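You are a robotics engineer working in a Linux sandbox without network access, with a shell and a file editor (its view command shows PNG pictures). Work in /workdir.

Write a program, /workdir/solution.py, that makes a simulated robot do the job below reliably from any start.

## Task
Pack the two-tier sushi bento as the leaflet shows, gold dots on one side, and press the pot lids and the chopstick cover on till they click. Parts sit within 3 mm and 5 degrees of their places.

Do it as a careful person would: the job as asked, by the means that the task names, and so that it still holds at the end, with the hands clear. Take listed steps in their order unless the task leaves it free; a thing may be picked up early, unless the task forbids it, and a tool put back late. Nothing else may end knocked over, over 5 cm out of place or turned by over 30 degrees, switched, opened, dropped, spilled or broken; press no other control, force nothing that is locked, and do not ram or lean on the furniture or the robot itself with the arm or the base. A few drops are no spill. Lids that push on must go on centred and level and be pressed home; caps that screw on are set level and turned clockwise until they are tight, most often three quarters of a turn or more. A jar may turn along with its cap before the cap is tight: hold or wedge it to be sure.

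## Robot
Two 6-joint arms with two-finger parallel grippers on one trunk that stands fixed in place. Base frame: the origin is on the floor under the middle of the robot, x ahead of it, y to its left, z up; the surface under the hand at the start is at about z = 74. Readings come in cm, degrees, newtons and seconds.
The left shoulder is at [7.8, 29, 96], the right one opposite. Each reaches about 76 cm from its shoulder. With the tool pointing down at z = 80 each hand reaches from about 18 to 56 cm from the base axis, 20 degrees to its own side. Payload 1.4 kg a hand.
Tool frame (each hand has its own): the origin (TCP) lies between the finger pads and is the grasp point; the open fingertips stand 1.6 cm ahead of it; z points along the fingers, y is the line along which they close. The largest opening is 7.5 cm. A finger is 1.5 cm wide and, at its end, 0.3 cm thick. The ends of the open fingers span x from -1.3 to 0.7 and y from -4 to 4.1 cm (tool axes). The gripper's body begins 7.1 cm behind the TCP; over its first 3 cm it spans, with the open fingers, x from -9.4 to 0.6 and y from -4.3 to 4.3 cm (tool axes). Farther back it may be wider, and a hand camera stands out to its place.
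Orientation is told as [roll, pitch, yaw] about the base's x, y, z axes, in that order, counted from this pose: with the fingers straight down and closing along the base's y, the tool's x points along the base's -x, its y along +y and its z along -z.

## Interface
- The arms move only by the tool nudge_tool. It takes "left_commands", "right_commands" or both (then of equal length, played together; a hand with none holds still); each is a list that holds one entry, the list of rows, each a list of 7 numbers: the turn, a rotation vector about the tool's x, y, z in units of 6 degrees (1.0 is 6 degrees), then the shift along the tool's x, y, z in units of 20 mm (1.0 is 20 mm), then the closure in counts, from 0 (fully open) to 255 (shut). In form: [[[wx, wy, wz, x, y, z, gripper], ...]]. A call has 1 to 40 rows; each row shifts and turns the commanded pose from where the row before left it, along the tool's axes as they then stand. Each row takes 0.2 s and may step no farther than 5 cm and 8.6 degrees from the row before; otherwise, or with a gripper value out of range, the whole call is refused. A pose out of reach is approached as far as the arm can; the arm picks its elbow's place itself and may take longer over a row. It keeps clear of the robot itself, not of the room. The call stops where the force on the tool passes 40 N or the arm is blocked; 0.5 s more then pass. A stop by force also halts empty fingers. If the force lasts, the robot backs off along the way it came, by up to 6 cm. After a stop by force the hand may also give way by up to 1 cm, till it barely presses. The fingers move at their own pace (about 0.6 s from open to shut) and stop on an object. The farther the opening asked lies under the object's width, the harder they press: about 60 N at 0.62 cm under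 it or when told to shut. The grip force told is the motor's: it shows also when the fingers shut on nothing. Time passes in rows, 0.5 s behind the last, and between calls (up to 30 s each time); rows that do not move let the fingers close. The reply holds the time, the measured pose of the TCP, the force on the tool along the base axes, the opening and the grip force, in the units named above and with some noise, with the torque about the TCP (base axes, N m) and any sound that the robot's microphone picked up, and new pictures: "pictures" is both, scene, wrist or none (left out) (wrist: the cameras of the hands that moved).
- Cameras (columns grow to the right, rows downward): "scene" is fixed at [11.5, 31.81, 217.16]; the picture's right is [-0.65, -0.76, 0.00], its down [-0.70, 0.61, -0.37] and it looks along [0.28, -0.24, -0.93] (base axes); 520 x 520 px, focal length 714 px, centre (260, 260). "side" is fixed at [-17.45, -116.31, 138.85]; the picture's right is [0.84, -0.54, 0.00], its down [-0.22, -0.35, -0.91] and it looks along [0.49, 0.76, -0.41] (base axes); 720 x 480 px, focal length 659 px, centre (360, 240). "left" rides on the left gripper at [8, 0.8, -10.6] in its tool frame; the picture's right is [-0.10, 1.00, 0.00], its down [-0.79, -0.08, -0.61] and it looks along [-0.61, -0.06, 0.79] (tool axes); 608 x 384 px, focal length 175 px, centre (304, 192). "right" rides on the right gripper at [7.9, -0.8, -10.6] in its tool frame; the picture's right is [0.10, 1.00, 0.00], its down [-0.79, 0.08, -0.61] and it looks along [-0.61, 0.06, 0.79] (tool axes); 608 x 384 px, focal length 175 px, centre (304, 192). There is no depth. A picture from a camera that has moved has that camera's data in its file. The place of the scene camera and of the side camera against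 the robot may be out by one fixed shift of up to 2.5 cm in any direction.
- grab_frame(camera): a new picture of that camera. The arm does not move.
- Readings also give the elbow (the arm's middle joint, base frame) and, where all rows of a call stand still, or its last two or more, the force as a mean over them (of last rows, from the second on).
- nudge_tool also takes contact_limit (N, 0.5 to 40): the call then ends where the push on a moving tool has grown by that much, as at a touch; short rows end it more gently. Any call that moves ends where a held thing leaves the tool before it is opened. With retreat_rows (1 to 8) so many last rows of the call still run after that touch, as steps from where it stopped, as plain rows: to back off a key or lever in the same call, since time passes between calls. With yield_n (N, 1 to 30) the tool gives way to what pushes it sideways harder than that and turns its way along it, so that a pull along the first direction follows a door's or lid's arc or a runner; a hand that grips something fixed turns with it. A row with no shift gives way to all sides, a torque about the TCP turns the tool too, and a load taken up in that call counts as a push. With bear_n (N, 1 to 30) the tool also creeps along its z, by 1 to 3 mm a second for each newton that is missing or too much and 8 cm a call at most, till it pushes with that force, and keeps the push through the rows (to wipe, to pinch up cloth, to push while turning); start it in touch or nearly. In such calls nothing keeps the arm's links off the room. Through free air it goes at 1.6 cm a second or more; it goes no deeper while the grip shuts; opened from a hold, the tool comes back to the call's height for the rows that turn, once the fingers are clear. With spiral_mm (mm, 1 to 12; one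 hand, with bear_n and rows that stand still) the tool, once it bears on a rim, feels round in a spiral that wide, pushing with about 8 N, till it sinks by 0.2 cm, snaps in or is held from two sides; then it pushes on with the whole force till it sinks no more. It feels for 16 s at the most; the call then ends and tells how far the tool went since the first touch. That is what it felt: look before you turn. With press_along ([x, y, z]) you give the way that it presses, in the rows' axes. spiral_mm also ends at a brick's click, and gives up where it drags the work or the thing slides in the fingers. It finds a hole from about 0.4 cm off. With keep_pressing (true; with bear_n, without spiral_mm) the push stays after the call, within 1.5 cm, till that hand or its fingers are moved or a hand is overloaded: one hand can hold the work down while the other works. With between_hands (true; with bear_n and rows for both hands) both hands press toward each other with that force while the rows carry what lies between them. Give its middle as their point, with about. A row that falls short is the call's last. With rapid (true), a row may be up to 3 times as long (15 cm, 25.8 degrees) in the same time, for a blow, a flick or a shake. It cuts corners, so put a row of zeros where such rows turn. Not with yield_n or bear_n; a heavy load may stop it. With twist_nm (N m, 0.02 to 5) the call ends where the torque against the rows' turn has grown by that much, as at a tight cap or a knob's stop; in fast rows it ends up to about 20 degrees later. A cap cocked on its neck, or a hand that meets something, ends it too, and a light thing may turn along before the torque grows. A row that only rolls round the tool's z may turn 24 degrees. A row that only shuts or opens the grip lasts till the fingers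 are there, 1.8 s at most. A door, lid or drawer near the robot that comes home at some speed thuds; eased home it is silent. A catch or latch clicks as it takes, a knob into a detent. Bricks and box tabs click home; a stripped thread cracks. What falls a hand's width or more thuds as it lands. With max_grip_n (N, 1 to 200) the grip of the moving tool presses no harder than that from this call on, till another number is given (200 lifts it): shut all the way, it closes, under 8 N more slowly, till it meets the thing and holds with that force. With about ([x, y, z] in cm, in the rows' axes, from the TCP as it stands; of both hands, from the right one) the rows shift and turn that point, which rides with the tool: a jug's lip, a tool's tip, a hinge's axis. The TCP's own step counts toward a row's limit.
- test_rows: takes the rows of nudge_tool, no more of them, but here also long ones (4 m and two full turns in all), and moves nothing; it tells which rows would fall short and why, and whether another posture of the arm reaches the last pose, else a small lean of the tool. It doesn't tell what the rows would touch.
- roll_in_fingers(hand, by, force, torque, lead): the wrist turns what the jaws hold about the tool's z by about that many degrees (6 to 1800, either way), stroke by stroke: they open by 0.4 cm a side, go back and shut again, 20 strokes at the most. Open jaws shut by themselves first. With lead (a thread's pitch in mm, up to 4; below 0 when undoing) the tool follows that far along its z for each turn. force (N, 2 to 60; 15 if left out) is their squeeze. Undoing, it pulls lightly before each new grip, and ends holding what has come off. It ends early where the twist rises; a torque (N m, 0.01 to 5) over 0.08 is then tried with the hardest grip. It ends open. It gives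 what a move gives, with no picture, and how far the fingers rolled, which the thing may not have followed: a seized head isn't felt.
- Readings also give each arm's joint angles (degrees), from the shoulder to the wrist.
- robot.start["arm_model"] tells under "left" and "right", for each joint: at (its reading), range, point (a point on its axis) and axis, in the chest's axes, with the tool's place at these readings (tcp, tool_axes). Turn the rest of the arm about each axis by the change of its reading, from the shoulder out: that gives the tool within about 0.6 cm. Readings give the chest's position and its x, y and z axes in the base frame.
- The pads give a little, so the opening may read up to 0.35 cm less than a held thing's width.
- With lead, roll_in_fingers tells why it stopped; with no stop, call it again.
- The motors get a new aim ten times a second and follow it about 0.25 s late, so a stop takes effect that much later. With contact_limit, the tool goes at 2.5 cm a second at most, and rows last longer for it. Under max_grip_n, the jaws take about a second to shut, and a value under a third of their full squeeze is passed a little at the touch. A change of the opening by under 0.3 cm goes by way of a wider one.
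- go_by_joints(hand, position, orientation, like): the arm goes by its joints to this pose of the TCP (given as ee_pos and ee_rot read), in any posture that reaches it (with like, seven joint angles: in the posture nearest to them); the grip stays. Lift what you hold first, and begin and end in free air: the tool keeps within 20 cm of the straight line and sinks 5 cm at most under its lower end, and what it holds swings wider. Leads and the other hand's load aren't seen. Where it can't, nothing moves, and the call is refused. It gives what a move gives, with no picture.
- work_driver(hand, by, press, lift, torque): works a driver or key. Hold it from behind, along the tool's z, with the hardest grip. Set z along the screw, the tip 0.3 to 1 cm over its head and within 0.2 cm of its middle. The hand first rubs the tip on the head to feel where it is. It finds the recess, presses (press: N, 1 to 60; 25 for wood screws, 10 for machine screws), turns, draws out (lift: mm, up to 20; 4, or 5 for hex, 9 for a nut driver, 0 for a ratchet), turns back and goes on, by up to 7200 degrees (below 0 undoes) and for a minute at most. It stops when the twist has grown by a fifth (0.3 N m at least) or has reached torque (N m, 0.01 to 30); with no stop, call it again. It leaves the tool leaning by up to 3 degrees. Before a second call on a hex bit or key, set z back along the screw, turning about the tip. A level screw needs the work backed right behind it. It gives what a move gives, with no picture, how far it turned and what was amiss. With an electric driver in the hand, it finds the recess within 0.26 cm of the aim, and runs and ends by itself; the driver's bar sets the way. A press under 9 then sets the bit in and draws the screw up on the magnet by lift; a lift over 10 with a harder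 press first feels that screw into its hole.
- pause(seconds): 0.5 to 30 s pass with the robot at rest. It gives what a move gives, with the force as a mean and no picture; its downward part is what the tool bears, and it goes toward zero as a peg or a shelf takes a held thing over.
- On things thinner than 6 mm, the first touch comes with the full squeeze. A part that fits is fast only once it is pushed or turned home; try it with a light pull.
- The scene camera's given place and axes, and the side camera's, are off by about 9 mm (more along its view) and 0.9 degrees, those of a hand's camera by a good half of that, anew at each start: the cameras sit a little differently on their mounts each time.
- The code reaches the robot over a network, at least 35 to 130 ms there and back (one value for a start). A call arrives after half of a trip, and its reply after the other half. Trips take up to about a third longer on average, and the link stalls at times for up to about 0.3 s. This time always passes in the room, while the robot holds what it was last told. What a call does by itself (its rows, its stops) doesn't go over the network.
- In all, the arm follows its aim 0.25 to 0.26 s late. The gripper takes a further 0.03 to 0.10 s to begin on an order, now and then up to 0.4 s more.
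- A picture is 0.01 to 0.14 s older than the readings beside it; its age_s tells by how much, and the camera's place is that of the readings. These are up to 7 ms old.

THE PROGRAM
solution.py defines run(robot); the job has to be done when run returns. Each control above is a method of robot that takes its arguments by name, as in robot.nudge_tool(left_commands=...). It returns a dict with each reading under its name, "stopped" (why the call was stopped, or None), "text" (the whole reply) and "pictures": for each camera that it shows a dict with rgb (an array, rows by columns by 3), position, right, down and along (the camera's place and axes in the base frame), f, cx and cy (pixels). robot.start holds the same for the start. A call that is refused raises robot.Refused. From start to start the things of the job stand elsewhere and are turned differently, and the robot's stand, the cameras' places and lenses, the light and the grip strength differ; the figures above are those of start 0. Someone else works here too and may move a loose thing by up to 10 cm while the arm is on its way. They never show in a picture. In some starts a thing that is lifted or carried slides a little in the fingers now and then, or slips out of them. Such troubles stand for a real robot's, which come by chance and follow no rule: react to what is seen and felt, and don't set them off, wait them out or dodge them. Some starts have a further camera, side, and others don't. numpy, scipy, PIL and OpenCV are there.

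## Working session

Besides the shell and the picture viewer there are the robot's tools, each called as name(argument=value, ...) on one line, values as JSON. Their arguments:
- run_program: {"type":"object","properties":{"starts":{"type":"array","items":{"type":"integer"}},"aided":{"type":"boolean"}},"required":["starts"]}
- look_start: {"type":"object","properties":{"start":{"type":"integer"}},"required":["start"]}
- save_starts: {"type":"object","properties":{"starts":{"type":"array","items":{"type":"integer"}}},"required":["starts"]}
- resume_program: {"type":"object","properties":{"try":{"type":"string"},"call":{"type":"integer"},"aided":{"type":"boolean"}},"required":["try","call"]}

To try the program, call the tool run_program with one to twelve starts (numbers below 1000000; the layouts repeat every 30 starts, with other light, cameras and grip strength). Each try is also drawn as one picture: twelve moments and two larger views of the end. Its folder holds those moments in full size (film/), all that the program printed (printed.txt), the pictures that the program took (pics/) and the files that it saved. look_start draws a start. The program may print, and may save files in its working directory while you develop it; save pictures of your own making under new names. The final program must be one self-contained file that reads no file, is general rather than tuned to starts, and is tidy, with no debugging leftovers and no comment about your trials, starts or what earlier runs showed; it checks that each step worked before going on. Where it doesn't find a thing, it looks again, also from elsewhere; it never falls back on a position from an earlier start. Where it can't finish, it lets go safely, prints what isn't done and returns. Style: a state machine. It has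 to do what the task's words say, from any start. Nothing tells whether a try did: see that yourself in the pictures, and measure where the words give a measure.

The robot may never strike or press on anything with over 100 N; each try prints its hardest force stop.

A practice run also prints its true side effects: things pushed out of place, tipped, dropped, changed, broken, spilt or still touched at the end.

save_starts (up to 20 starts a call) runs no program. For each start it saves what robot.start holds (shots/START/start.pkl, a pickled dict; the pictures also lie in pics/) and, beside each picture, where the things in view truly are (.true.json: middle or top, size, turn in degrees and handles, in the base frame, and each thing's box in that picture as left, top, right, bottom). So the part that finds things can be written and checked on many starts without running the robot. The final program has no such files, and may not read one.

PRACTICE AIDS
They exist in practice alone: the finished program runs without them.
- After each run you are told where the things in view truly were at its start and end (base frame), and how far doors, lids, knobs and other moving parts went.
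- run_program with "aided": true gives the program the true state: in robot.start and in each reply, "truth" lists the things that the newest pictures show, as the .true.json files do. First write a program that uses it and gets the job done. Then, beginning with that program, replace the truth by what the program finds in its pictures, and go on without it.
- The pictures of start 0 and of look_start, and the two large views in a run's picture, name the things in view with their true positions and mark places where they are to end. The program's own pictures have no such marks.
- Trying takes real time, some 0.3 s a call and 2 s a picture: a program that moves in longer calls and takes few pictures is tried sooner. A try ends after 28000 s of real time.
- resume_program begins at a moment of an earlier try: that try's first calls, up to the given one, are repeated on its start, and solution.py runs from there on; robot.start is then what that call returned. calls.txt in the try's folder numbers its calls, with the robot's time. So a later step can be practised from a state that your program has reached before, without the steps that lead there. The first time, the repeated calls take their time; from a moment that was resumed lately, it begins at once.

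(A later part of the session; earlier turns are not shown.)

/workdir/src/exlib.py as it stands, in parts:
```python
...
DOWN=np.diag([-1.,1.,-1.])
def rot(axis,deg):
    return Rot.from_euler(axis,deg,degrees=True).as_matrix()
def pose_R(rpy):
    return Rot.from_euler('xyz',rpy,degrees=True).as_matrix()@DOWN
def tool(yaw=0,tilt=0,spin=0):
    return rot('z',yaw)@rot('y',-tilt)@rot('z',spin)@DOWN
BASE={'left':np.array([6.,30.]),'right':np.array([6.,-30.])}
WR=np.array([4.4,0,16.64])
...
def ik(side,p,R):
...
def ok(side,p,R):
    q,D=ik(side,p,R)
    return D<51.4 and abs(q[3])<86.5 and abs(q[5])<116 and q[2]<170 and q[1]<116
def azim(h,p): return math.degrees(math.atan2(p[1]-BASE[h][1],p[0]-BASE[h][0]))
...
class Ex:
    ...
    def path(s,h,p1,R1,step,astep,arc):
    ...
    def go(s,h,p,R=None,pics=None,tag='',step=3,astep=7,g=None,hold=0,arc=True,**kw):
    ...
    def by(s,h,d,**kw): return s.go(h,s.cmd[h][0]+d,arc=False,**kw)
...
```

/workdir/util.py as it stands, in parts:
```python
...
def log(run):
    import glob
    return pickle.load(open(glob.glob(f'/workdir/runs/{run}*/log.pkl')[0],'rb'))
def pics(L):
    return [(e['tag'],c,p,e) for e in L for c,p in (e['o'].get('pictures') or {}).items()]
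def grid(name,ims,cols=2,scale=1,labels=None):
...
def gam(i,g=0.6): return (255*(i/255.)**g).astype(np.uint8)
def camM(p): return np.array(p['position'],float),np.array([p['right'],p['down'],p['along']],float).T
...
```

View /workdir/v/a.png

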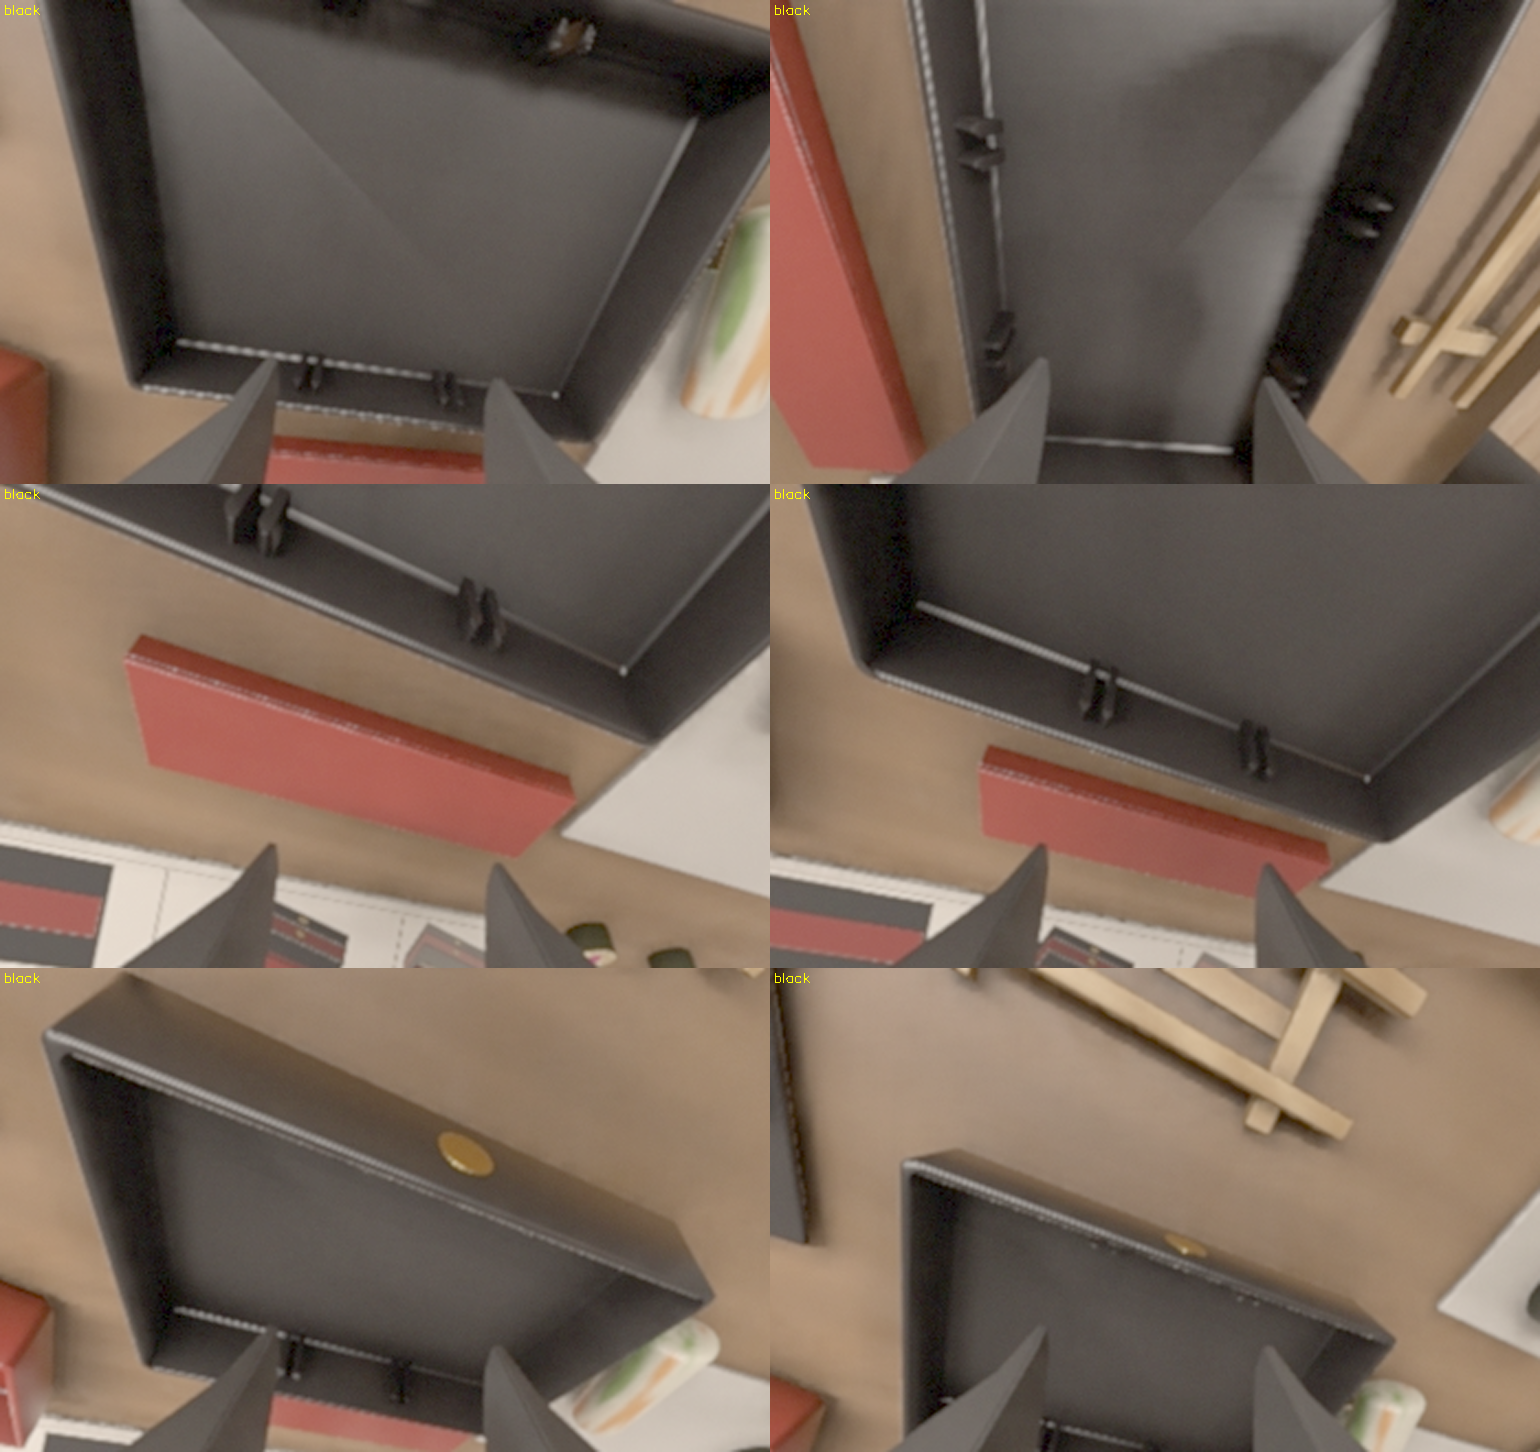

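View /workdir/v/b.png

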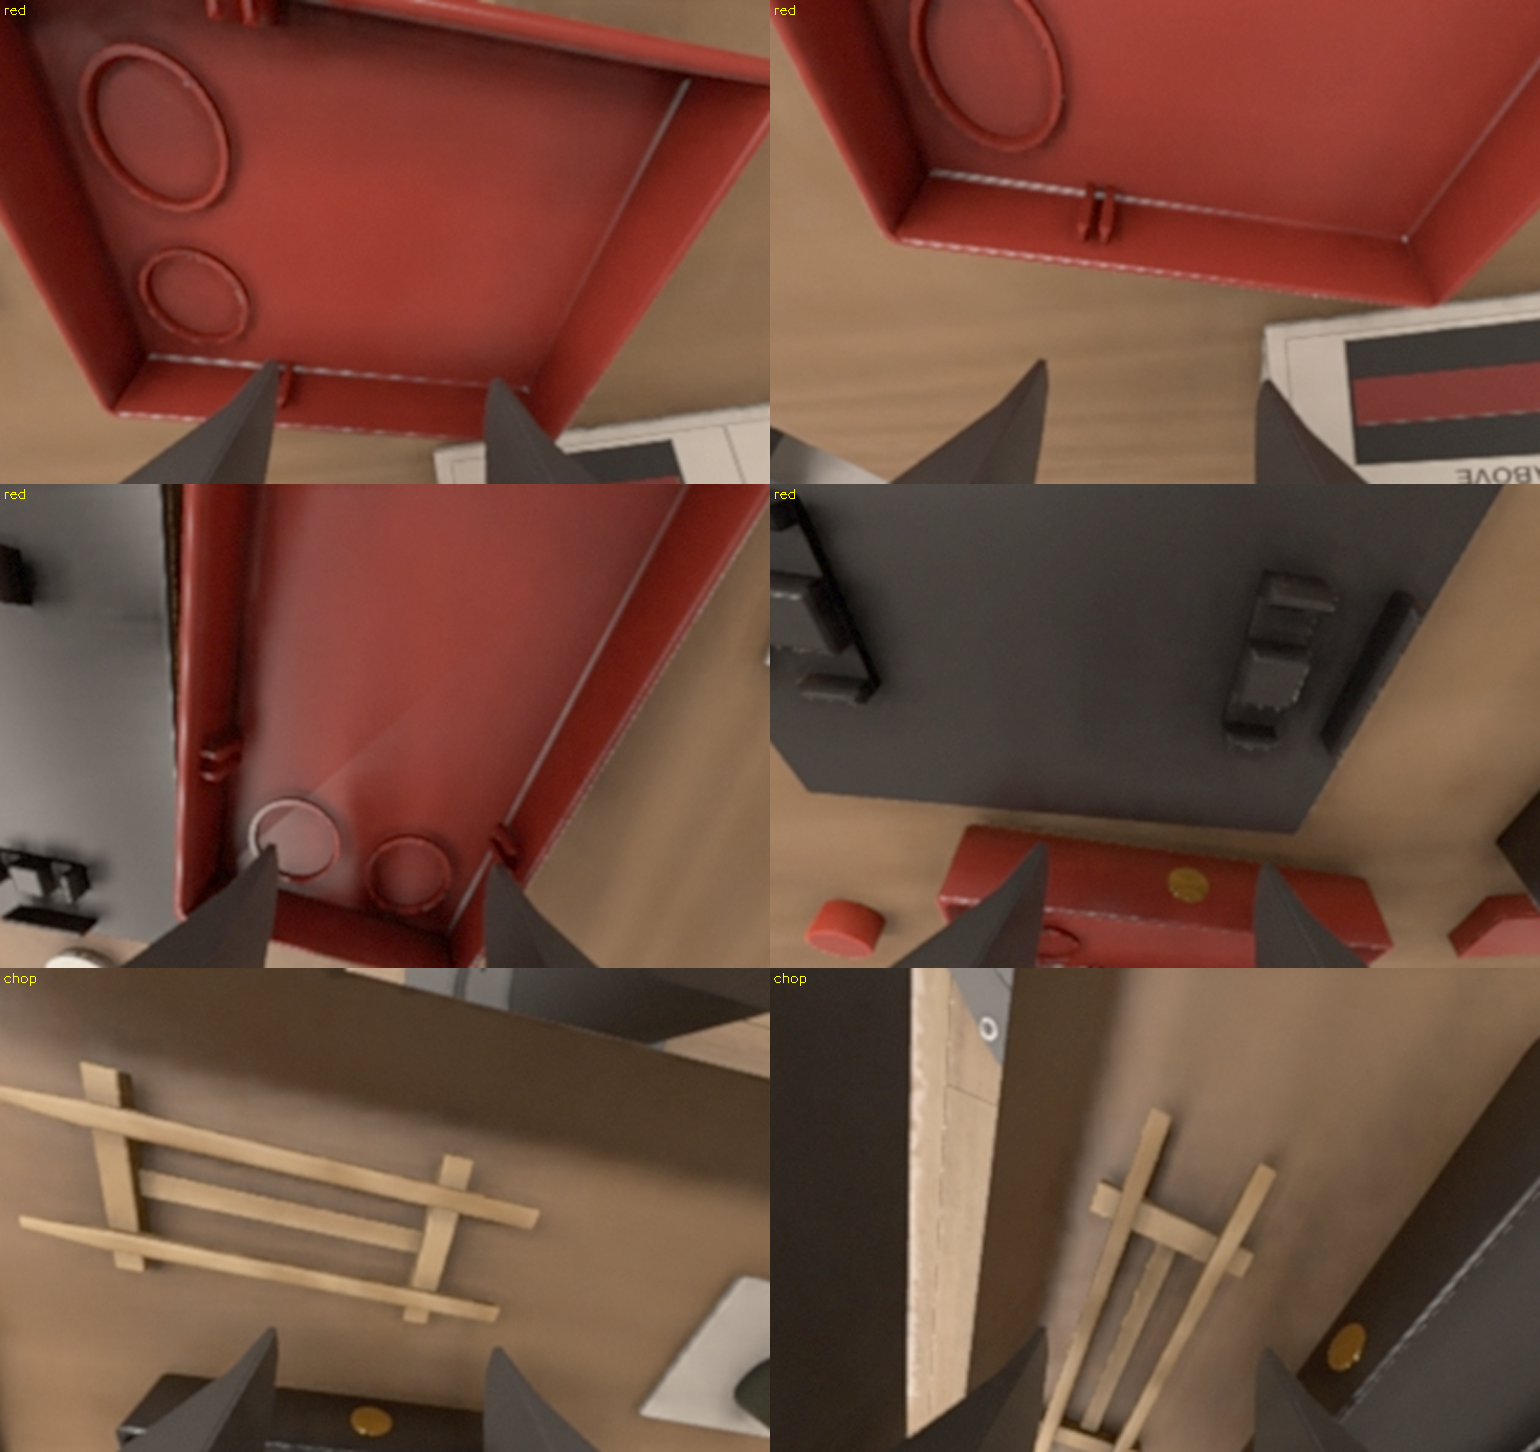

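```bash
cd /workdir && cat > fit0.py <<'EOF'
from util import *
import sys; sys.path.insert(0,'src')
from exlib import *
from scipy.optimize import least_squares
def T4(R,p):
    T=np.eye(4);T[:3,:3]=R;T[:3,3]=p;return T
def se3(x): return T4(Rot.from_rotvec(x[3:]).as_matrix(),x[:3])
def app(T,X): return X@T[:3,:3].T+T[:3,3]
def box_edges(lo,hi,gap=0.7,step=0.4):
    P=[];D=[];N1=[];N2=[]
    lo=np.array(lo,float);hi=np.array(hi,float);E=np.eye(3)
    for a in range(3):
        b,c=(a+1)%3,(a+2)%3
        L=hi[a]-lo[a]-2*min(gap,(hi[a]-lo[a])/4); n=max(2,int(L/step))
        for sb in (-1,1):
            for sc in (-1,1):
                for t in np.linspace(-L/2,L/2,n):
                    p=(lo+hi)/2+E[a]*t+sb*E[b]*(hi-lo)[b]/2+sc*E[c]*(hi-lo)[c]/2
                    P.append(p);D.append(E[a]);N1.append(sb*E[b]);N2.append(sc*E[c])
    return map(np.array,(P,D,N1,N2))
gm=np.ones((384,608),np.uint8)
cv2.fillPoly(gm,[np.array([[258,156],[262,258],[345,262],[345,164],[362,164],[445,262],[440,384],[170,384],[160,262],[248,156]])],0)
def pr(X): return X[:,:2]/X[:,2:]*175.1+[303.5,191.5]
def search(img,uv,n,k,mask):
    s=np.arange(-k-1.5,k+1.51,0.25)
    G=uv[:,None]+n[:,None]*s[None,:,None]
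    G=G.astype(np.float32)
    prof=cv2.remap(img,G[...,0],G[...,1],cv2.INTER_LINEAR)
    m=cv2.remap(mask,G[...,0],G[...,1],cv2.INTER_NEAREST).min(1)>0
    g=np.linalg.norm(prof[:,8:]-prof[:,:-8],axis=2); sc=s[4:-4]
    j=(g*np.exp(-0.5*(sc/(k*1.0))**2)).argmax(1)
    w=np.clip(g-0.6*g[np.arange(len(g)),j][:,None],0,None)*(np.abs(np.arange(len(sc))[None]-j[:,None])<=6)
    off=(w*sc).sum(1)/(w.sum(1)+1e-9)
    return off,g[np.arange(len(g)),j],m
def fitcam(p,objs,T0,ks=(14,9,6,4,3,2,2),draw=False):
    img=cv2.GaussianBlur(p['rgb'].astype(np.float32),(0,0),0.6)
    T=T0.copy()
    for k in ks:
        XS=[];UV=[];NN=[];TOP=[]
        for To,(P,D,N1,N2) in objs:
            c=app(np.linalg.inv(To),T[None,:3,3])[0]
            a=((c-P)*N1).sum(1)>0;b=((c-P)*N2).sum(1)>0
            X=app(To,P[a!=b]);Dw=D[a!=b]@To[:3,:3].T
            Ti=np.linalg.inv(T);Y=app(Ti,X);keep=Y[:,2]>3
            X=X[keep];Dw=Dw[keep];uv=pr(Y[keep]);t=pr(app(Ti,X+Dw*0.01))-uv;t/=np.linalg.norm(t,axis=1)[:,None]
            n=np.c_[-t[:,1],t[:,0]]
            if not len(uv): continue
            off,g,m=search(img,uv,n,k,gm); m&=(g>12)&(X[:,2]>74.5)
            XS.append(X[m]);UV.append((uv+n*off[:,None])[m]);NN.append(n[m])
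        X,UV,NN=map(np.vstack,(XS,UV,NN))
        def f(x):
            Tn=T@se3(x); d=np.linalg.inv(T0)@Tn
            return np.r_[((pr(app(np.linalg.inv(Tn),X))-UV)*NN).sum(1),d[:3,3]*(0.5 if k>4 else .1),Rot.from_matrix(d[:3,:3]).as_rotvec()*(10 if k>4 else 2)]
        r=least_squares(f,np.zeros(6),loss='cauchy',f_scale=k/6); T=T@se3(r.x)
    res=r.fun[:-6]
    im=None
    if draw:
        im=cv2.resize(gam(p['rgb']),None,fx=2,fy=2,interpolation=cv2.INTER_CUBIC)
        for u,e in zip(pr(app(np.linalg.inv(T),X)),res): cv2.circle(im,(int(u[0]*2+1),int(u[1]*2+1)),1,(0,255,0) if abs(e)<.5 else (255,0,0),-1)
    cov=np.linalg.inv(r.jac.T@r.jac)
    return T,len(res),np.median(np.abs(res)),np.sqrt(np.diag(cov)),im
if __name__=='__main__':
    L=log('005')
    objs=[(T4(rot('z',-90),[37.25,-24,74]),tuple(box_edges([-10,-6.75,0],[10,6.75,4.2]))),(T4(rot('z',-107),[48.55,-50.8,74]),tuple(box_edges([-10,-6.75,0],[10,6.75,4.8])))]
    ims=[]
    for tag,c,p,e in pics(L):
        if c!='right' or tag not in('b','black','step','red','cover'): continue
        C,M=camM(p); M=Rot.from_matrix(M).as_matrix(); T0=T4(M,C)
        Tt=T4(pose_R(e['o']['right_ee_rot']),e['o']['right_ee_pos'])
        T,n,md,sd,im=fitcam(p,objs,T0,draw=True); ims.append(im[:520,200:1000])
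        Tn=T@np.linalg.inv(T0)@Tt
        print('%-6s'%tag,n,'%.2f'%md,'dcam',np.round(T[:3,3]-C,2),'dtcp',np.round(Tn[:3,3]-Tt[:3,3],2),'rot',np.round(np.degrees(Rot.from_matrix(T[:3,:3]@M.T).as_rotvec()),1),'sd',np.round(sd[:3].max(),2),e['o']['right_joint angles'])
    grid('a',ims[:12],3,0.75)
EOF
python3 fit0.py
```

```text
b      172 1.17 dcam [1.64 1.05 0.9 ] dtcp [0.77 0.62 0.29] rot [-1.7  4.5 -0.7] sd 0.31 [9.3, 20.3, 0.0, 94.0, 66.0, 89.6, 9.5]
black  149 0.23 dcam [ 2.12 -1.04  0.35] dtcp [ 1.28 -0.18 -0.13] rot [1.7 3.9 4.2] sd 0.21 [8.5, 35.4, 0.0, 80.6, 64.1, 89.6, 8.8]
black  111 0.22 dcam [ 1.99 -1.21  0.02] dtcp [ 1.25 -0.47 -0.43] rot [1.2 3.5 3.8] sd 0.15 [8.8, 37.1, 0.0, 95.2, 47.3, 89.9, 8.8]
black  105 0.31 dcam [ 2.26 -0.8   0.13] dtcp [ 1.28 -0.23 -0.49] rot [0.3 4.7 3.9] sd 0.2 [11.4, 45.9, 0.0, 80.1, 53.9, 89.9, 11.5]
black  72 0.38 dcam [ 2.42  1.01 -0.94] dtcp [ 0.59  0.79 -0.81] rot [-0.5  6.6  4.5] sd 0.34 [23.5, 26.9, 0.0, 113.3, 40.4, 89.9, -65.9]
black  69 0.23 dcam [ 1.74  1.53 -2.18] dtcp [-0.1   1.53 -1.89] rot [0.7 6.9 4.1] sd 0.37 [25.5, 33.1, 0.0, 102.6, 44.0, 89.8, -64.4]
black  76 0.09 dcam [ 0.1  -0.13  0.57] dtcp [-0.09  0.32  0.23] rot [2.  4.4 4.7] sd 0.38 [-2.5, 21.6, 0.0, 121.5, 37.1, 90.2, 86.7]
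black  74 0.10 dcam [ 2.86 -3.99 -0.  ] dtcp [ 0.32 -1.62 -1.35] rot [11.9 11.4 -2.3] sd 0.17 [-7.1, 26.8, 0.0, 113.2, 39.5, 90.2, 82.6]
black  81 0.53 dcam [ 1.63 -8.43  2.73] dtcp [ 0.19 -5.78  2.04] rot [7.2 6.4 9.6] sd 0.29 [12.1, 30.9, 0.0, 100.9, 23.6, 90.8, 2.6]
black  100 0.22 dcam [ 2.   -0.67  0.21] dtcp [ 1.22  0.01 -0.7 ] rot [-1.5  4.3  4.5] sd 0.11 [8.9, 23.2, 0.0, 113.1, 19.3, 89.6, -1.1]
black  129 0.18 dcam [ 1.07 -1.27 -0.29] dtcp [ 0.54 -0.36 -0.71] rot [-0.4  2.   5. ] sd 0.11 [11.5, 6.3, 0.0, 138.5, 10.9, 90.4, 1.1]
black  110 0.17 dcam [ 1.19 -1.38 -0.18] dtcp [ 0.63 -0.39 -0.32] rot [2.1 1.8 4.7] sd 0.2 [12.0, 20.7, 0.0, 118.2, 40.7, 90.1, 1.6]
step   108 0.16 dcam [ 1.22 -1.38 -0.14] dtcp [ 0.64 -0.41 -0.31] rot [2.  2.  4.6] sd 0.21 [13.2, 21.3, 0.0, 117.5, 41.2, 90.0, 3.2]
step   101 0.34 dcam [ 1.08 -0.86 -0.93] dtcp [ 0.47 -0.4  -1.25] rot [-0.4  2.3  4.2] sd 0.22 [12.9, 22.2, 0.0, 116.2, 41.4, 90.0, 3.1]
step   105 0.21 dcam [ 1.25 -1.35 -0.15] dtcp [ 0.65 -0.39 -0.32] rot [2.  2.1 4.5] sd 0.3 [13.2, 22.1, 0.0, 115.4, 42.9, 90.0, 3.1]
step   110 0.25 dcam [ 1.13 -1.25 -0.18] dtcp [ 0.55 -0.23 -0.33] rot [2.1 1.9 4.8] sd 0.26 [12.1, 21.8, 0.0, 115.5, 42.8, 90.0, 2.3]
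step   109 0.18 dcam [ 1.29 -1.13  0.02] dtcp [ 0.6  -0.2  -0.22] rot [1.8 2.6 4.6] sd 0.29 [12.2, 20.8, 0.0, 116.9, 42.6, 90.0, 2.3]
step   110 0.24 dcam [ 1.21 -1.23 -0.08] dtcp [ 0.58 -0.26 -0.28] rot [1.9 2.2 4.6] sd 0.21 [12.2, 20.9, 0.0, 117.6, 41.4, 90.0, 2.3]
red    108 0.18 dcam [ 0.26 -1.12  0.03] dtcp [ 0.35  0.12 -0.19] rot [1.9 0.8 5.4] sd 0.27 [-24.9, 48.3, 0.0, 57.2, 59.0, 88.9, -4.9]
red    98 0.20 dcam [ 0.6  -0.59 -0.06] dtcp [ 0.51  0.38 -0.37] rot [1.2 1.6 4.7] sd 0.23 [-24.3, 60.1, 0.0, 50.9, 58.5, 89.1, -4.5]
red    76 0.17 dcam [ 0.82  0.21 -0.05] dtcp [ 0.68  0.89 -0.56] rot [-1.4  3.   4.3] sd 0.34 [-26.2, 60.1, 0.0, 46.9, 48.8, 87.3, -5.7]
red    82 0.17 dcam [-0.31  0.25 -0.25] dtcp [-0.68  1.28 -0.67] rot [2.4 2.6 4.2] sd 0.2 [-31.2, 70.9, 0.0, 29.8, 77.8, 89.7, -11.3]
red    81 0.16 dcam [1.45 2.1  2.31] dtcp [1.36 2.59 1.97] rot [2.8 3.  3.5] sd 0.56 [-36.3, 70.2, 0.0, 32.6, 77.4, 90.0, 62.8]
red    68 0.23 dcam [ 1.5   1.62 -1.47] dtcp [ 1.66  2.   -1.34] rot [ 0.4 -0.8  1.7] sd 0.59 [-33.4, 28.2, 0.0, 111.8, 21.7, 83.9, -16.8]
cover  67 0.04 dcam [ 1.1  -0.98  0.05] dtcp [ 0.53 -0.18 -0.28] rot [0.8 2.4 4.5] sd 0.29 [9.9, 54.6, 0.0, 55.3, 64.6, 90.4, 5.2]
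cover  31 0.21 dcam [ 0.67  2.94 -2.82] dtcp [ 1.03  2.11 -2.43] rot [-5.8 -2.7 -0.5] sd 0.59 [10.2, 42.1, 0.0, 86.5, 32.0, 91.5, 5.0]
cover  51 0.16 dcam [ 2.23 -0.25 -1.45] dtcp [ 0.79 -0.03 -1.11] rot [1.6 5.1 3.6] sd 1.86 [16.0, 48.5, 0.0, 74.8, 56.4, 90.1, -73.6]
cover  43 1.15 dcam [-0.33 -6.1   2.36] dtcp [-1.39 -5.24  1.74] rot [  4.9  -7.1 -18.4] sd 2.1 [-0.1, 45.1, 0.0, 81.8, 53.6, 90.0, 89.1]
```

View /workdir/v/a.png

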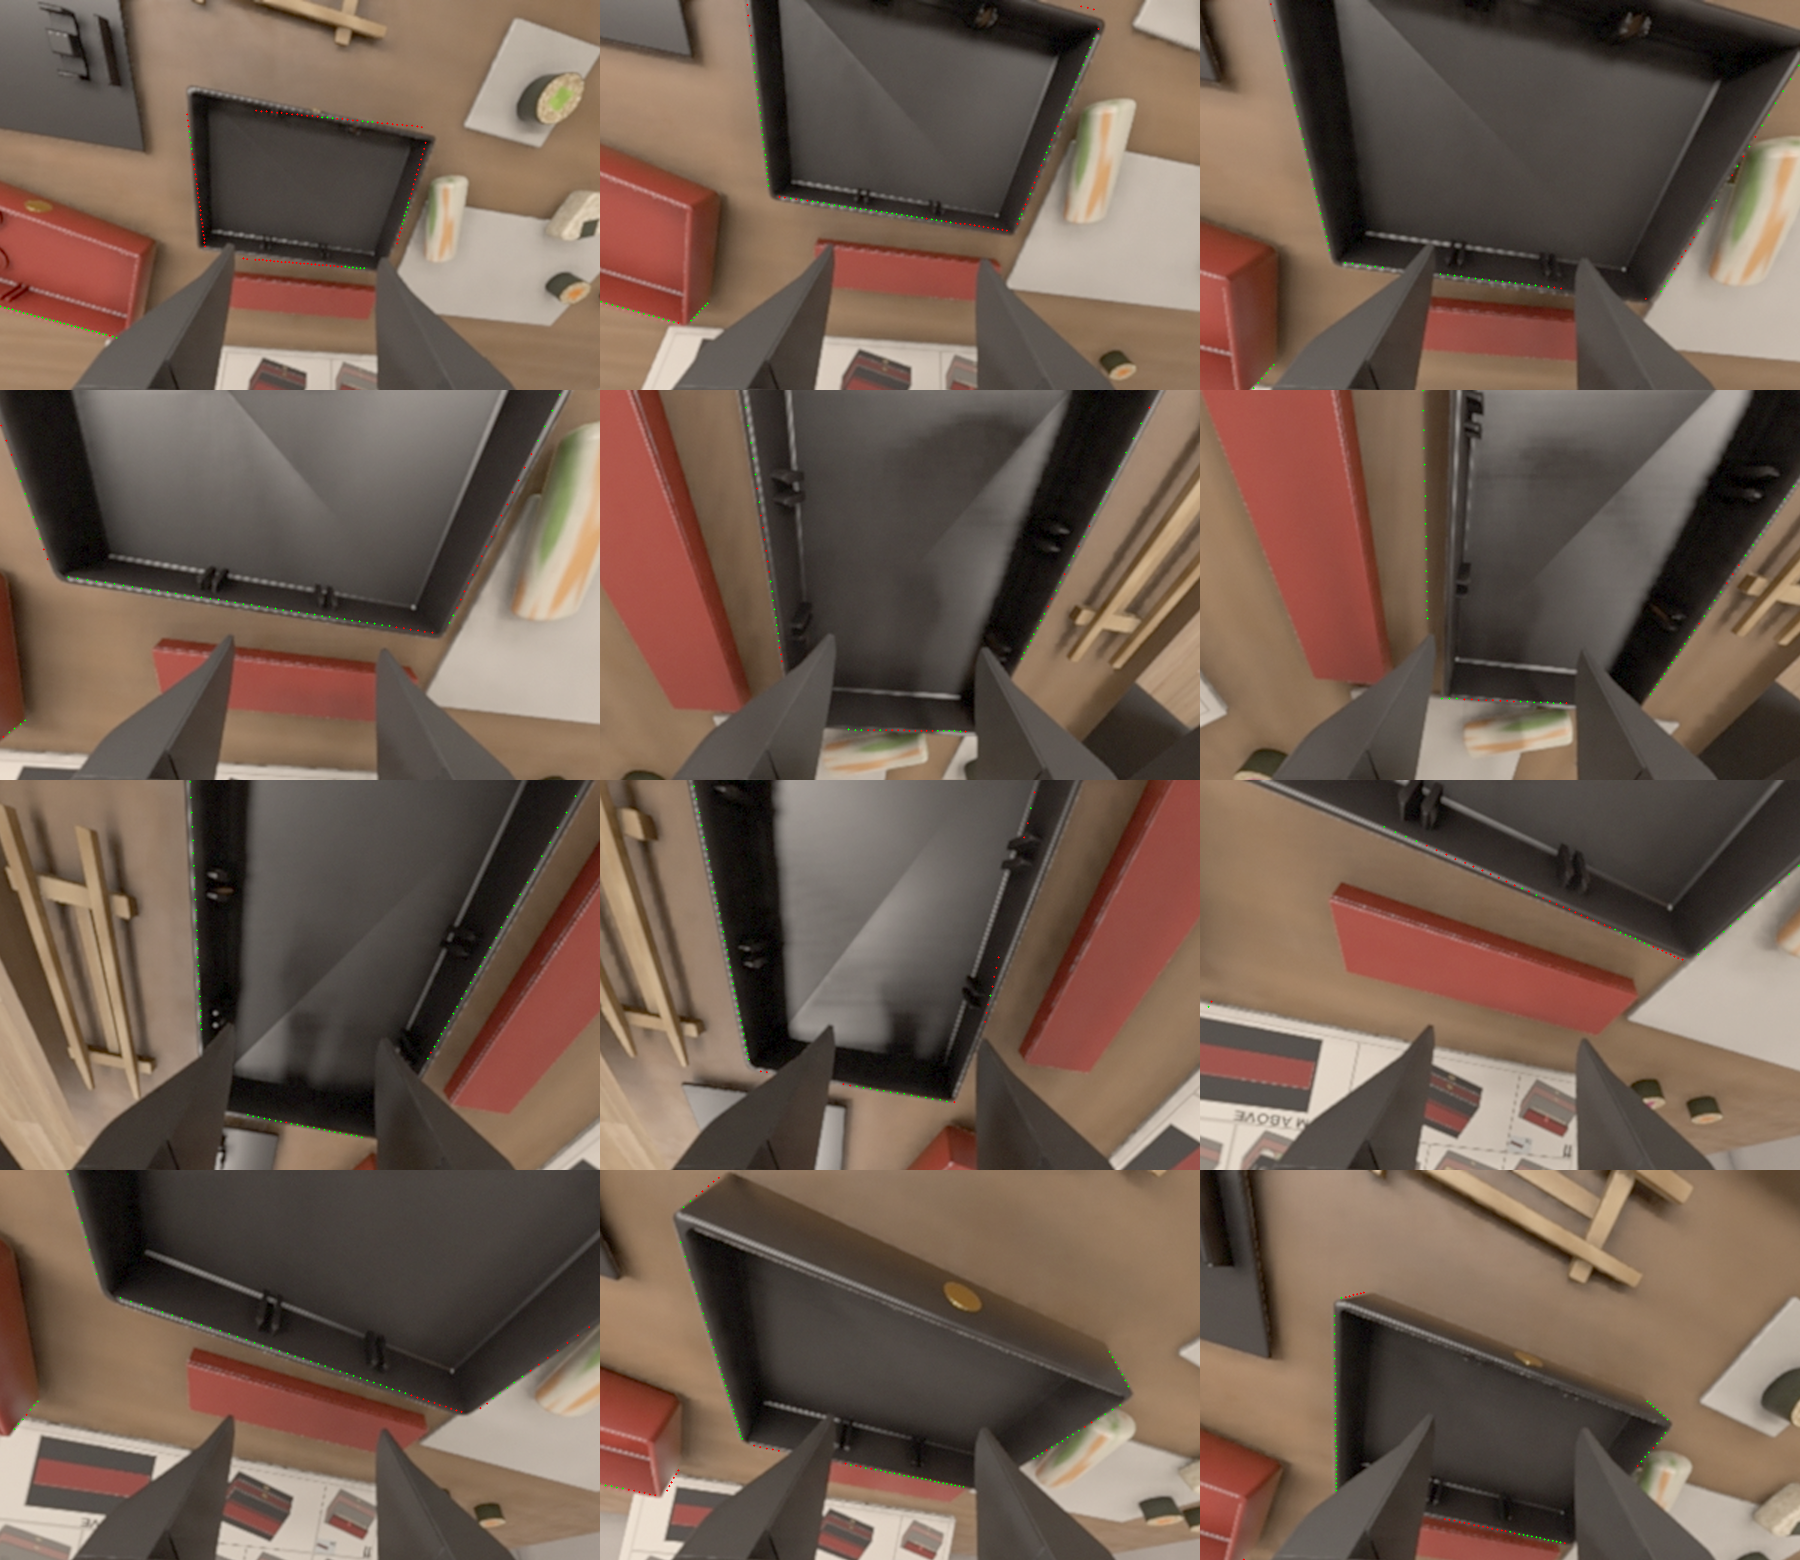

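```bash
cd /workdir && python3 -c "
from util import *
P=pics(log('005'))
a=[p for p in P if p[0]=='step'][0][2]['rgb']
b=[p for p in P if p[0]=='red'][1][2]['rgb']
Q=pics(log('004'))
c=[p for p in Q if p[0]=='black2'][0][2]['rgb']
cr=[a[80:130,180:250],a[140:190,380:450],b[150:200,160:230],c[55:105,205:275]]
ims=[]
for x in cr:
    f=x.astype(float)
    ims.append(cv2.resize(gam(x,0.7),None,fx=7,fy=7,interpolation=cv2.INTER_NEAREST))
for x in cr:
    f=x.astype(float)
    ims.append(cv2.resize(np.clip(40+3*(f[...,0]-f[...,2]),0,255).astype(np.uint8),None,fx=7,fy=7,interpolation=cv2.INTER_NEAREST))
grid('a',ims,4,0.9)
print(a[110,186:202].T); print(a[88:104,225].T);print(b[175:192,215].T)
"
```

```text
[[6 6 6 4 4 3 4 3 2 3 2 3 2 2 2 1]
 [4 5 4 3 3 1 2 2 2 3 2 3 2 1 2 1]
 [3 3 3 3 2 1 2 2 1 2 2 2 2 1 1 1]]
[[55 50 46 44 40 36 33 32 30 28 29 44 77 92 66 35]
 [37 33 31 29 26 23 22 22 23 21 23 38 71 86 61 30]
 [23 20 19 18 17 16 16 16 17 17 18 33 66 81 55 24]]
[[ 90  94  97 100 103 107 108 109 109 112 114 114 112 114 150 175 148]
 [ 18  19  19  20  21  23  23  23  23  25  26  26  27  37  82 116  95]
 [ 10  11  12  12  14  15  15  15  14  16  17  18  20  30  75 106  79]]
```

View /workdir/v/a.png

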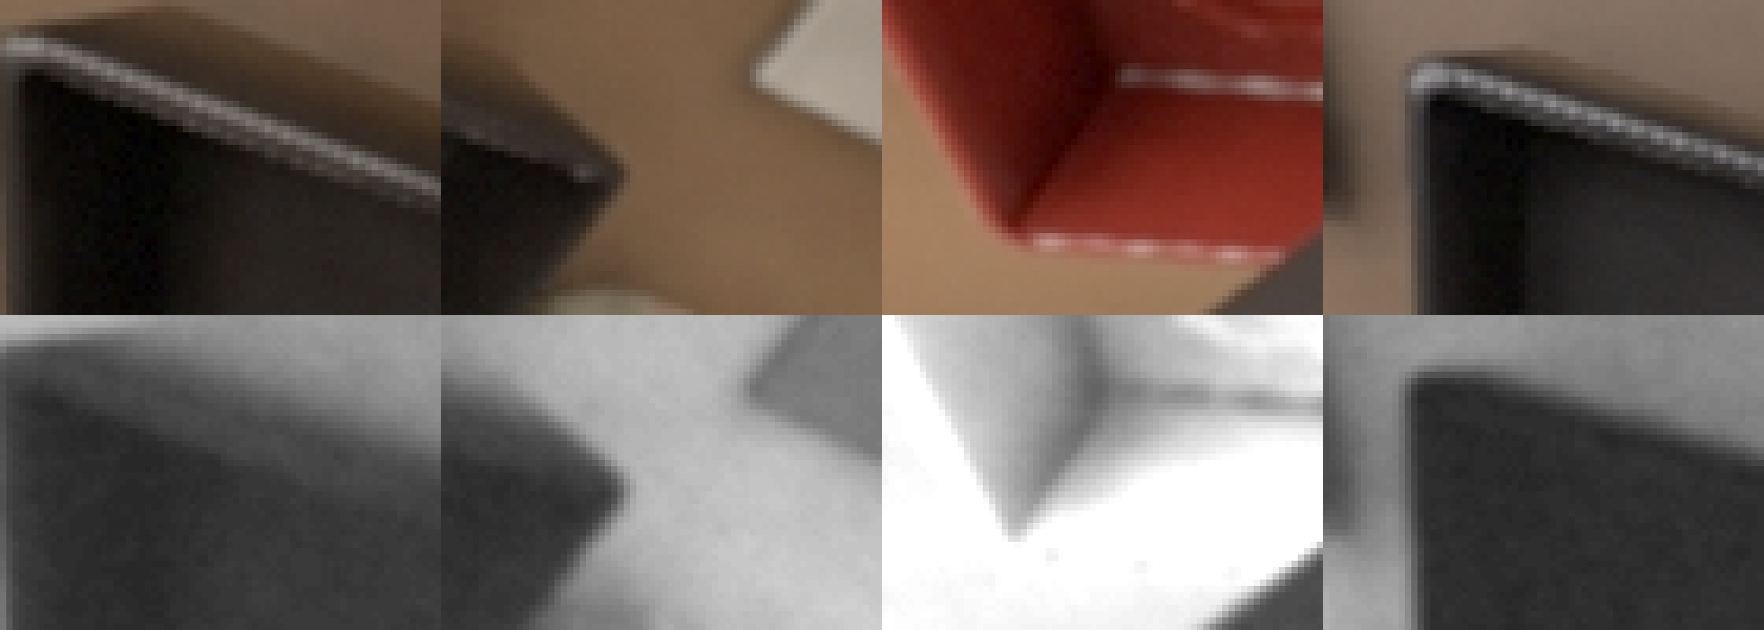

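```bash
cd /workdir && cat > fit1.py <<'EOF'
from fit0 import *
def fkT(side,q):
    s=-1 if side=='left' else 1
    q1,q2,q3,q4,q5,q6=q
    Ry=lambda d:T4(rot('y',d),[0,0,0]); tr=lambda *v:T4(np.eye(3),v)
    T=tr(*BASE[side],96)@T4(rot('z',s*q1),[0,0,0])@tr(2,0,0)@Ry(q2)@tr(0,0,26.4)@Ry(q3-90)@tr(24.5,0,6)@Ry(q4-90)@tr(0,0,-7.39)@T4(rot('x',-s*(q5-90))@rot('z',-s*q6)@DOWN,[0,0,0])@tr(*WR)
    return T
def chroma_search(ch,uv,n,k,mask):
    s=np.arange(-k-1.5,k+1.51,0.25)
    G=(uv[:,None]+n[:,None]*s[None,:,None]).astype(np.float32)
    prof=cv2.remap(ch,G[...,0],G[...,1],cv2.INTER_LINEAR)
    m=cv2.remap(mask,G[...,0],G[...,1],cv2.INTER_NEAREST).min(1)>0
    g=prof[:,8:]-prof[:,:-8]; sc=s[4:-4]
    j=(g*np.exp(-0.5*(sc/(k*1.5))**2)).argmax(1)
    w=np.clip(g-0.6*g[np.arange(len(g)),j][:,None],0,None)*(np.abs(np.arange(len(sc))[None]-j[:,None])<=6)
    return (w*sc).sum(1)/(w.sum(1)+1e-9),g[np.arange(len(g)),j],m
def rim(a,b,z):
    P=[];O=[]
    for t in np.arange(-a+.8,a-.7,.4):
        for s in (-1,1): P.append([t,s*b,z]);O.append([0,s,0])
    for t in np.arange(-b+.8,b-.7,.4):
        for s in (-1,1): P.append([s*a,t,z]);O.append([s,0,0])
    return np.array(P,float),np.array(O,float)
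def measure(p,T,objs,k,wb):
    f=cv2.GaussianBlur(p['rgb'].astype(np.float32)*wb,(0,0),0.5); out=[]
    for i,(To,(P,O),w) in enumerate(objs):
        ch=f@np.float32(w)
        Tc=np.linalg.inv(T)@To; Y=app(Tc,P); keep=Y[:,2]>3
        c=np.linalg.inv(Tc)[:3,3]; keep&=((c-P)*O).sum(1)<-0.5
        if keep.sum()<3: continue
        P,O=P[keep],O[keep]; uv=pr(app(Tc,P)); t=pr(app(Tc,P+.01*np.cross(O,[0,0,1])))-uv;t/=np.linalg.norm(t,axis=1)[:,None]
        n=np.c_[-t[:,1],t[:,0]]; n*=np.sign(((pr(app(Tc,P+.01*O))-uv)*n).sum(1))[:,None]
        off,g,m=chroma_search(ch,uv,n,k,gm); m&=g>8
        out.append((i,P[m],(uv+n*off[:,None])[m],n[m]))
    return out
CAM={'right':([7.9,-0.8,-10.6]),'left':([8,.8,-10.6])}
if __name__=='__main__':
    L=log('005'); V=[]
    for tag,c,p,e in pics(L):
        if c!='right' or tag not in('b','black','step','red','cover','lid','chop','pot','grip'): continue
        C,M=camM(p); M=Rot.from_matrix(M).as_matrix(); Tt=T4(pose_R(e['o']['right_ee_rot']),e['o']['right_ee_pos'])
        q=ik('right',Tt[:3,3],Tt[:3,:3])[0]
        V.append((tag,p,q,np.linalg.inv(Tt)@T4(M,C)))
    print(np.round(np.mean([v[3] for v in V],0),4),np.std([v[3] for v in V],0).max(), np.abs(fkT('right',q)-Tt).max())
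    Tcam=V[0][3]
    im=V[0][1]['rgb']; wb=np.float32([1,1.08,1.2])
    def unpack(x):
        objs=[(T4(rot('z',-90+x[18]),[37.25+x[16],-24+x[17],74]),rim(10,6.75,4.2),[1,0,-1]),(T4(rot('z',-107+x[21]),[48.55+x[19],-50.8+x[20],74]),rim(10,6.75,4.8),[-1,1.6,-.6])]
        return objs
    def cam(x,q):
        T=fkT('right',q); 
        r4=26.4*np.sin(np.radians(q[1]))+25.2*np.sin(np.radians(q[1]+q[2]-13.76)); r3=25.2*np.sin(np.radians(q[1]+q[2]-13.76)); t=np.sin(np.radians(q[1]+q[2]+q[3]))
        dq=x[:6]+np.array([0,x[12]*r4/40,x[13]*r3/25,x[14]*t,0,0])
        return fkT('right',q+dq)@Tcam@se3(x[6:12]*[1,1,1,.01745,.01745,.01745])
    x=np.zeros(22); x[5]=-4; x[3]=2
    sig=np.r_[[3]*6,[.5]*3,[.5]*3,[2]*4,.05,.05,.4,.05,.05,.4]
    for k in (16,12,8,6,4,3,2.5):
        objs=unpack(x); Ms=[measure(p,cam(x,q),objs,k,wb) for tag,p,q,_ in V]
        def res(x):
            To=[o[0] for o in unpack(x)]; R=[]
            for (tag,p,q,_),ms in zip(V,Ms):
                Ti=np.linalg.inv(cam(x,q)); R.append(np.concatenate([np.zeros(0)]+[((pr(app(Ti@To[i],P))-uv)*n).sum(1) for i,P,uv,n in ms]))
            return R
        r=least_squares(lambda x:np.r_[np.concatenate(res(x))*.3,x/sig],x,loss='soft_l1',f_scale=.3*k/4); x=r.x
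        print(k,np.round(x,2),np.median(np.abs(np.concatenate(res(x)))))
    for (tag,p,q,_),R in zip(V,res(x)): print(tag,len(R),np.round(np.median(np.abs(R)),2) if len(R) else '',end=' | ')
EOF
python3 fit1.py
```

```text
[[  0.0967  -0.7871  -0.6092   7.9545]
 [  0.9953   0.0764   0.0593  -0.7761]
 [ -0.0001  -0.6121   0.7908 -10.6935]
 [  0.       0.       0.       1.    ]] 0.02082394906804264 0.000337949843569163
16 [-0.59 -3.92  2.87  3.2  -2.14 -4.73  0.08 -0.48  1.37 -0.2  -0.33 -0.42  1.97 -1.81  2.14 -0.   -1.65  0.09 -0.55 -1.16 -0.01  0.16] 1.1827730723547756
12 [-0.44 -2.83  2.3   3.46 -2.31 -5.07  0.   -0.29  1.34 -0.22 -0.24 -0.3   1.65 -2.01  1.92 -0.   -1.58  0.2  -0.09 -1.09 -0.02  0.41] 0.7649821485971702
8 [-0.49 -2.49  2.26  3.29 -2.34 -5.11 -0.01 -0.21  1.21 -0.34 -0.24 -0.28  1.44 -1.76  1.74  0.   -1.67  0.14 -0.05 -1.19 -0.02  0.34] 0.6904379165639152
6 [-0.55 -2.57  2.32  3.29 -2.33 -5.19 -0.01 -0.21  1.21 -0.39 -0.22 -0.24  1.45 -1.68  1.77 -0.   -1.73  0.1  -0.07 -1.25 -0.01  0.3 ] 0.6594717254594975
4 [-0.58 -2.63  2.38  3.27 -2.33 -5.25 -0.01 -0.21  1.2  -0.42 -0.22 -0.22  1.46 -1.63  1.77 -0.   -1.77  0.08 -0.08 -1.3  -0.01  0.31] 0.6219837296685478
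3 [-0.59 -2.69  2.43  3.28 -2.33 -5.28 -0.01 -0.22  1.21 -0.43 -0.22 -0.21  1.49 -1.65  1.79 -0.   -1.79  0.07 -0.1  -1.32 -0.    0.33] 0.5935282785172135
2.5 [-0.6  -2.71  2.44  3.27 -2.34 -5.29 -0.   -0.22  1.21 -0.42 -0.22 -0.22  1.5  -1.65  1.81  0.   -1.79  0.07 -0.1  -1.32 -0.    0.34] 0.5809735150398256
b 166 0.62 | black 149 0.39 | black 97 0.43 | black 95 0.84 | black 67 1.38 | black 43 1.16 | black 76 0.61 | black 73 0.83 | black 48 0.45 | black 74 0.3 | black 96 0.18 | black 88 0.78 | step 85 0.57 | step 87 0.72 | step 87 0.32 | step 89 0.77 | step 89 0.6 | step 88 0.39 | lid 115 0.67 | lid 43 2.01 | lid 51 1.3 | lid 73 1.02 | lid 41 0.24 | lid 38 0.98 | lid 17 1.09 | lid 73 0.28 | lid 33 1.46 | red 97 0.77 | red 99 0.42 | red 77 0.58 | red 29 2.11 | red 78 2.1 | red 65 0.28 | chop 60 0.61 | chop 46 0.21 | chop 52 0.75 | chop 7 1.24 | cover 19 0.32 | cover 15 2.01 | cover 41 0.78 | cover 52 0.62 | pot 15 2.39 | pot 0  | pot 34 1.97 | pot 16 0.25 | grip 52 0.47 | grip 88 0.39 | grip 95 0.4 | grip 102 0.3 | grip 104 0.32 | 
```

```bash
cd /workdir && cat > src/ex3.py <<'EOF'
def body(e,robot,at,T):
    h='right'
    e.go('left',[18,42,100],tool(30),tag='park')
    e.go(h,[25,-45,95],tool(-30),tag='park')
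    B=at('black bento tier'); Rr=at('red bento tier')
    def look(p,yaw,tilt,tag,spin=0):
        return e.go(h,p,tool(yaw,tilt,spin),'wrist',tag,hold=2)
    P=B+[2,-3,8]
    for d in np.vstack([np.eye(3)*3,-np.eye(3)*3]):
        e.go(h,P+d,tool(0)); look(P,0,0,'hyst')
    for y in (15,-15):
        e.go(h,P,tool(y)); look(P,0,0,'hyst')
    for y in (10,-10):
        e.go(h,P,tool(0,y)); look(P,0,0,'hyst')
    for y in (10,-10):
        e.go(h,P,rot('x',y)@tool(0)); look(P,0,0,'hyst')
    rng=np.random.default_rng(0)
    for C in (B,Rr,(B+Rr)/2):
        n=0
        while n<16:
            yaw=azim(h,C)+rng.uniform(-100,100); tilt=rng.choice([0,0,15,30]); lat=rng.choice([0,0,-12,12])
            R=rot('z',azim(h,C))@rot('y',-tilt)@rot('x',lat)@rot('z',yaw-azim(h,C))@DOWN
            p=C+[0,0,rng.uniform(8,16)]-np.r_[R[:2,0],0]*rng.uniform(-4,3)
            if ok(h,p,R) and e.go(h,p,R,'wrist','cal',hold=2): n+=1
    look((45,-26,95),0,20,'up')
    look((55,-27,102),2,80,'up')
    TL,TR,BR,BL=np.array([[77,-5.4,100.5],[78.8,-48.1,100.5],[63.7,-48.7,74.2],[61.9,-6,74.2]])
    nrm=np.cross(BL-TL,TR-TL); nrm/=np.linalg.norm(nrm); nrm*=-np.sign(nrm[0]); up=(TL-BL)/np.linalg.norm(TL-BL)
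    for c in (3,4,10,9,8,7,6):
        u=(22+230*((c-1)%5)+115)/1200; v=(88+243*((c-1)//5)+235)/840
        X=TL+u*(TR-TL)+v*(BL-TL)
        for k in range(3):
            R=tool(2,98)
            cam=X+nrm*(6.3+.3*k)+up*(-5.5+.6*k)+[0,.13*k,0]
            p=cam-R@np.array([7.95,-.78,-10.7])
            e.go(h,p+nrm*3,R); e.go(h,p,R,'wrist','leaf%d'%c,hold=2,step=1.5)
        e.go(h,p+nrm*3,R)
    look((50,-27,102),2,60,'up')
    look((36,-55,90),-30,0,'up')
    for p,yaw,tilt in (((36,-62,78),-45,0),((36,-62,78),45,0),((55,-66,78),-35,35),((28,-37,78),0,0)):
        e.go(h,np.add(p,(0,0,8)),tool(yaw,tilt),g=255)
        e.go(h,p,tool(yaw,tilt),hold=3,tag='above')
        o=e.by(h,[0,0,-4],step=.3,contact_limit=4,tag='touch',pics='wrist')
        print(o['text'][:400])
        e.by(h,[0,0,0],hold=3,tag='rest')
        e.by(h,[0,0,2],hold=2,tag='lift')
        e.by(h,[0,0,8],tag='lift')
EOF
cat src/exlib.py src/ex3.py > solution.py
```

```text
(no output)
```

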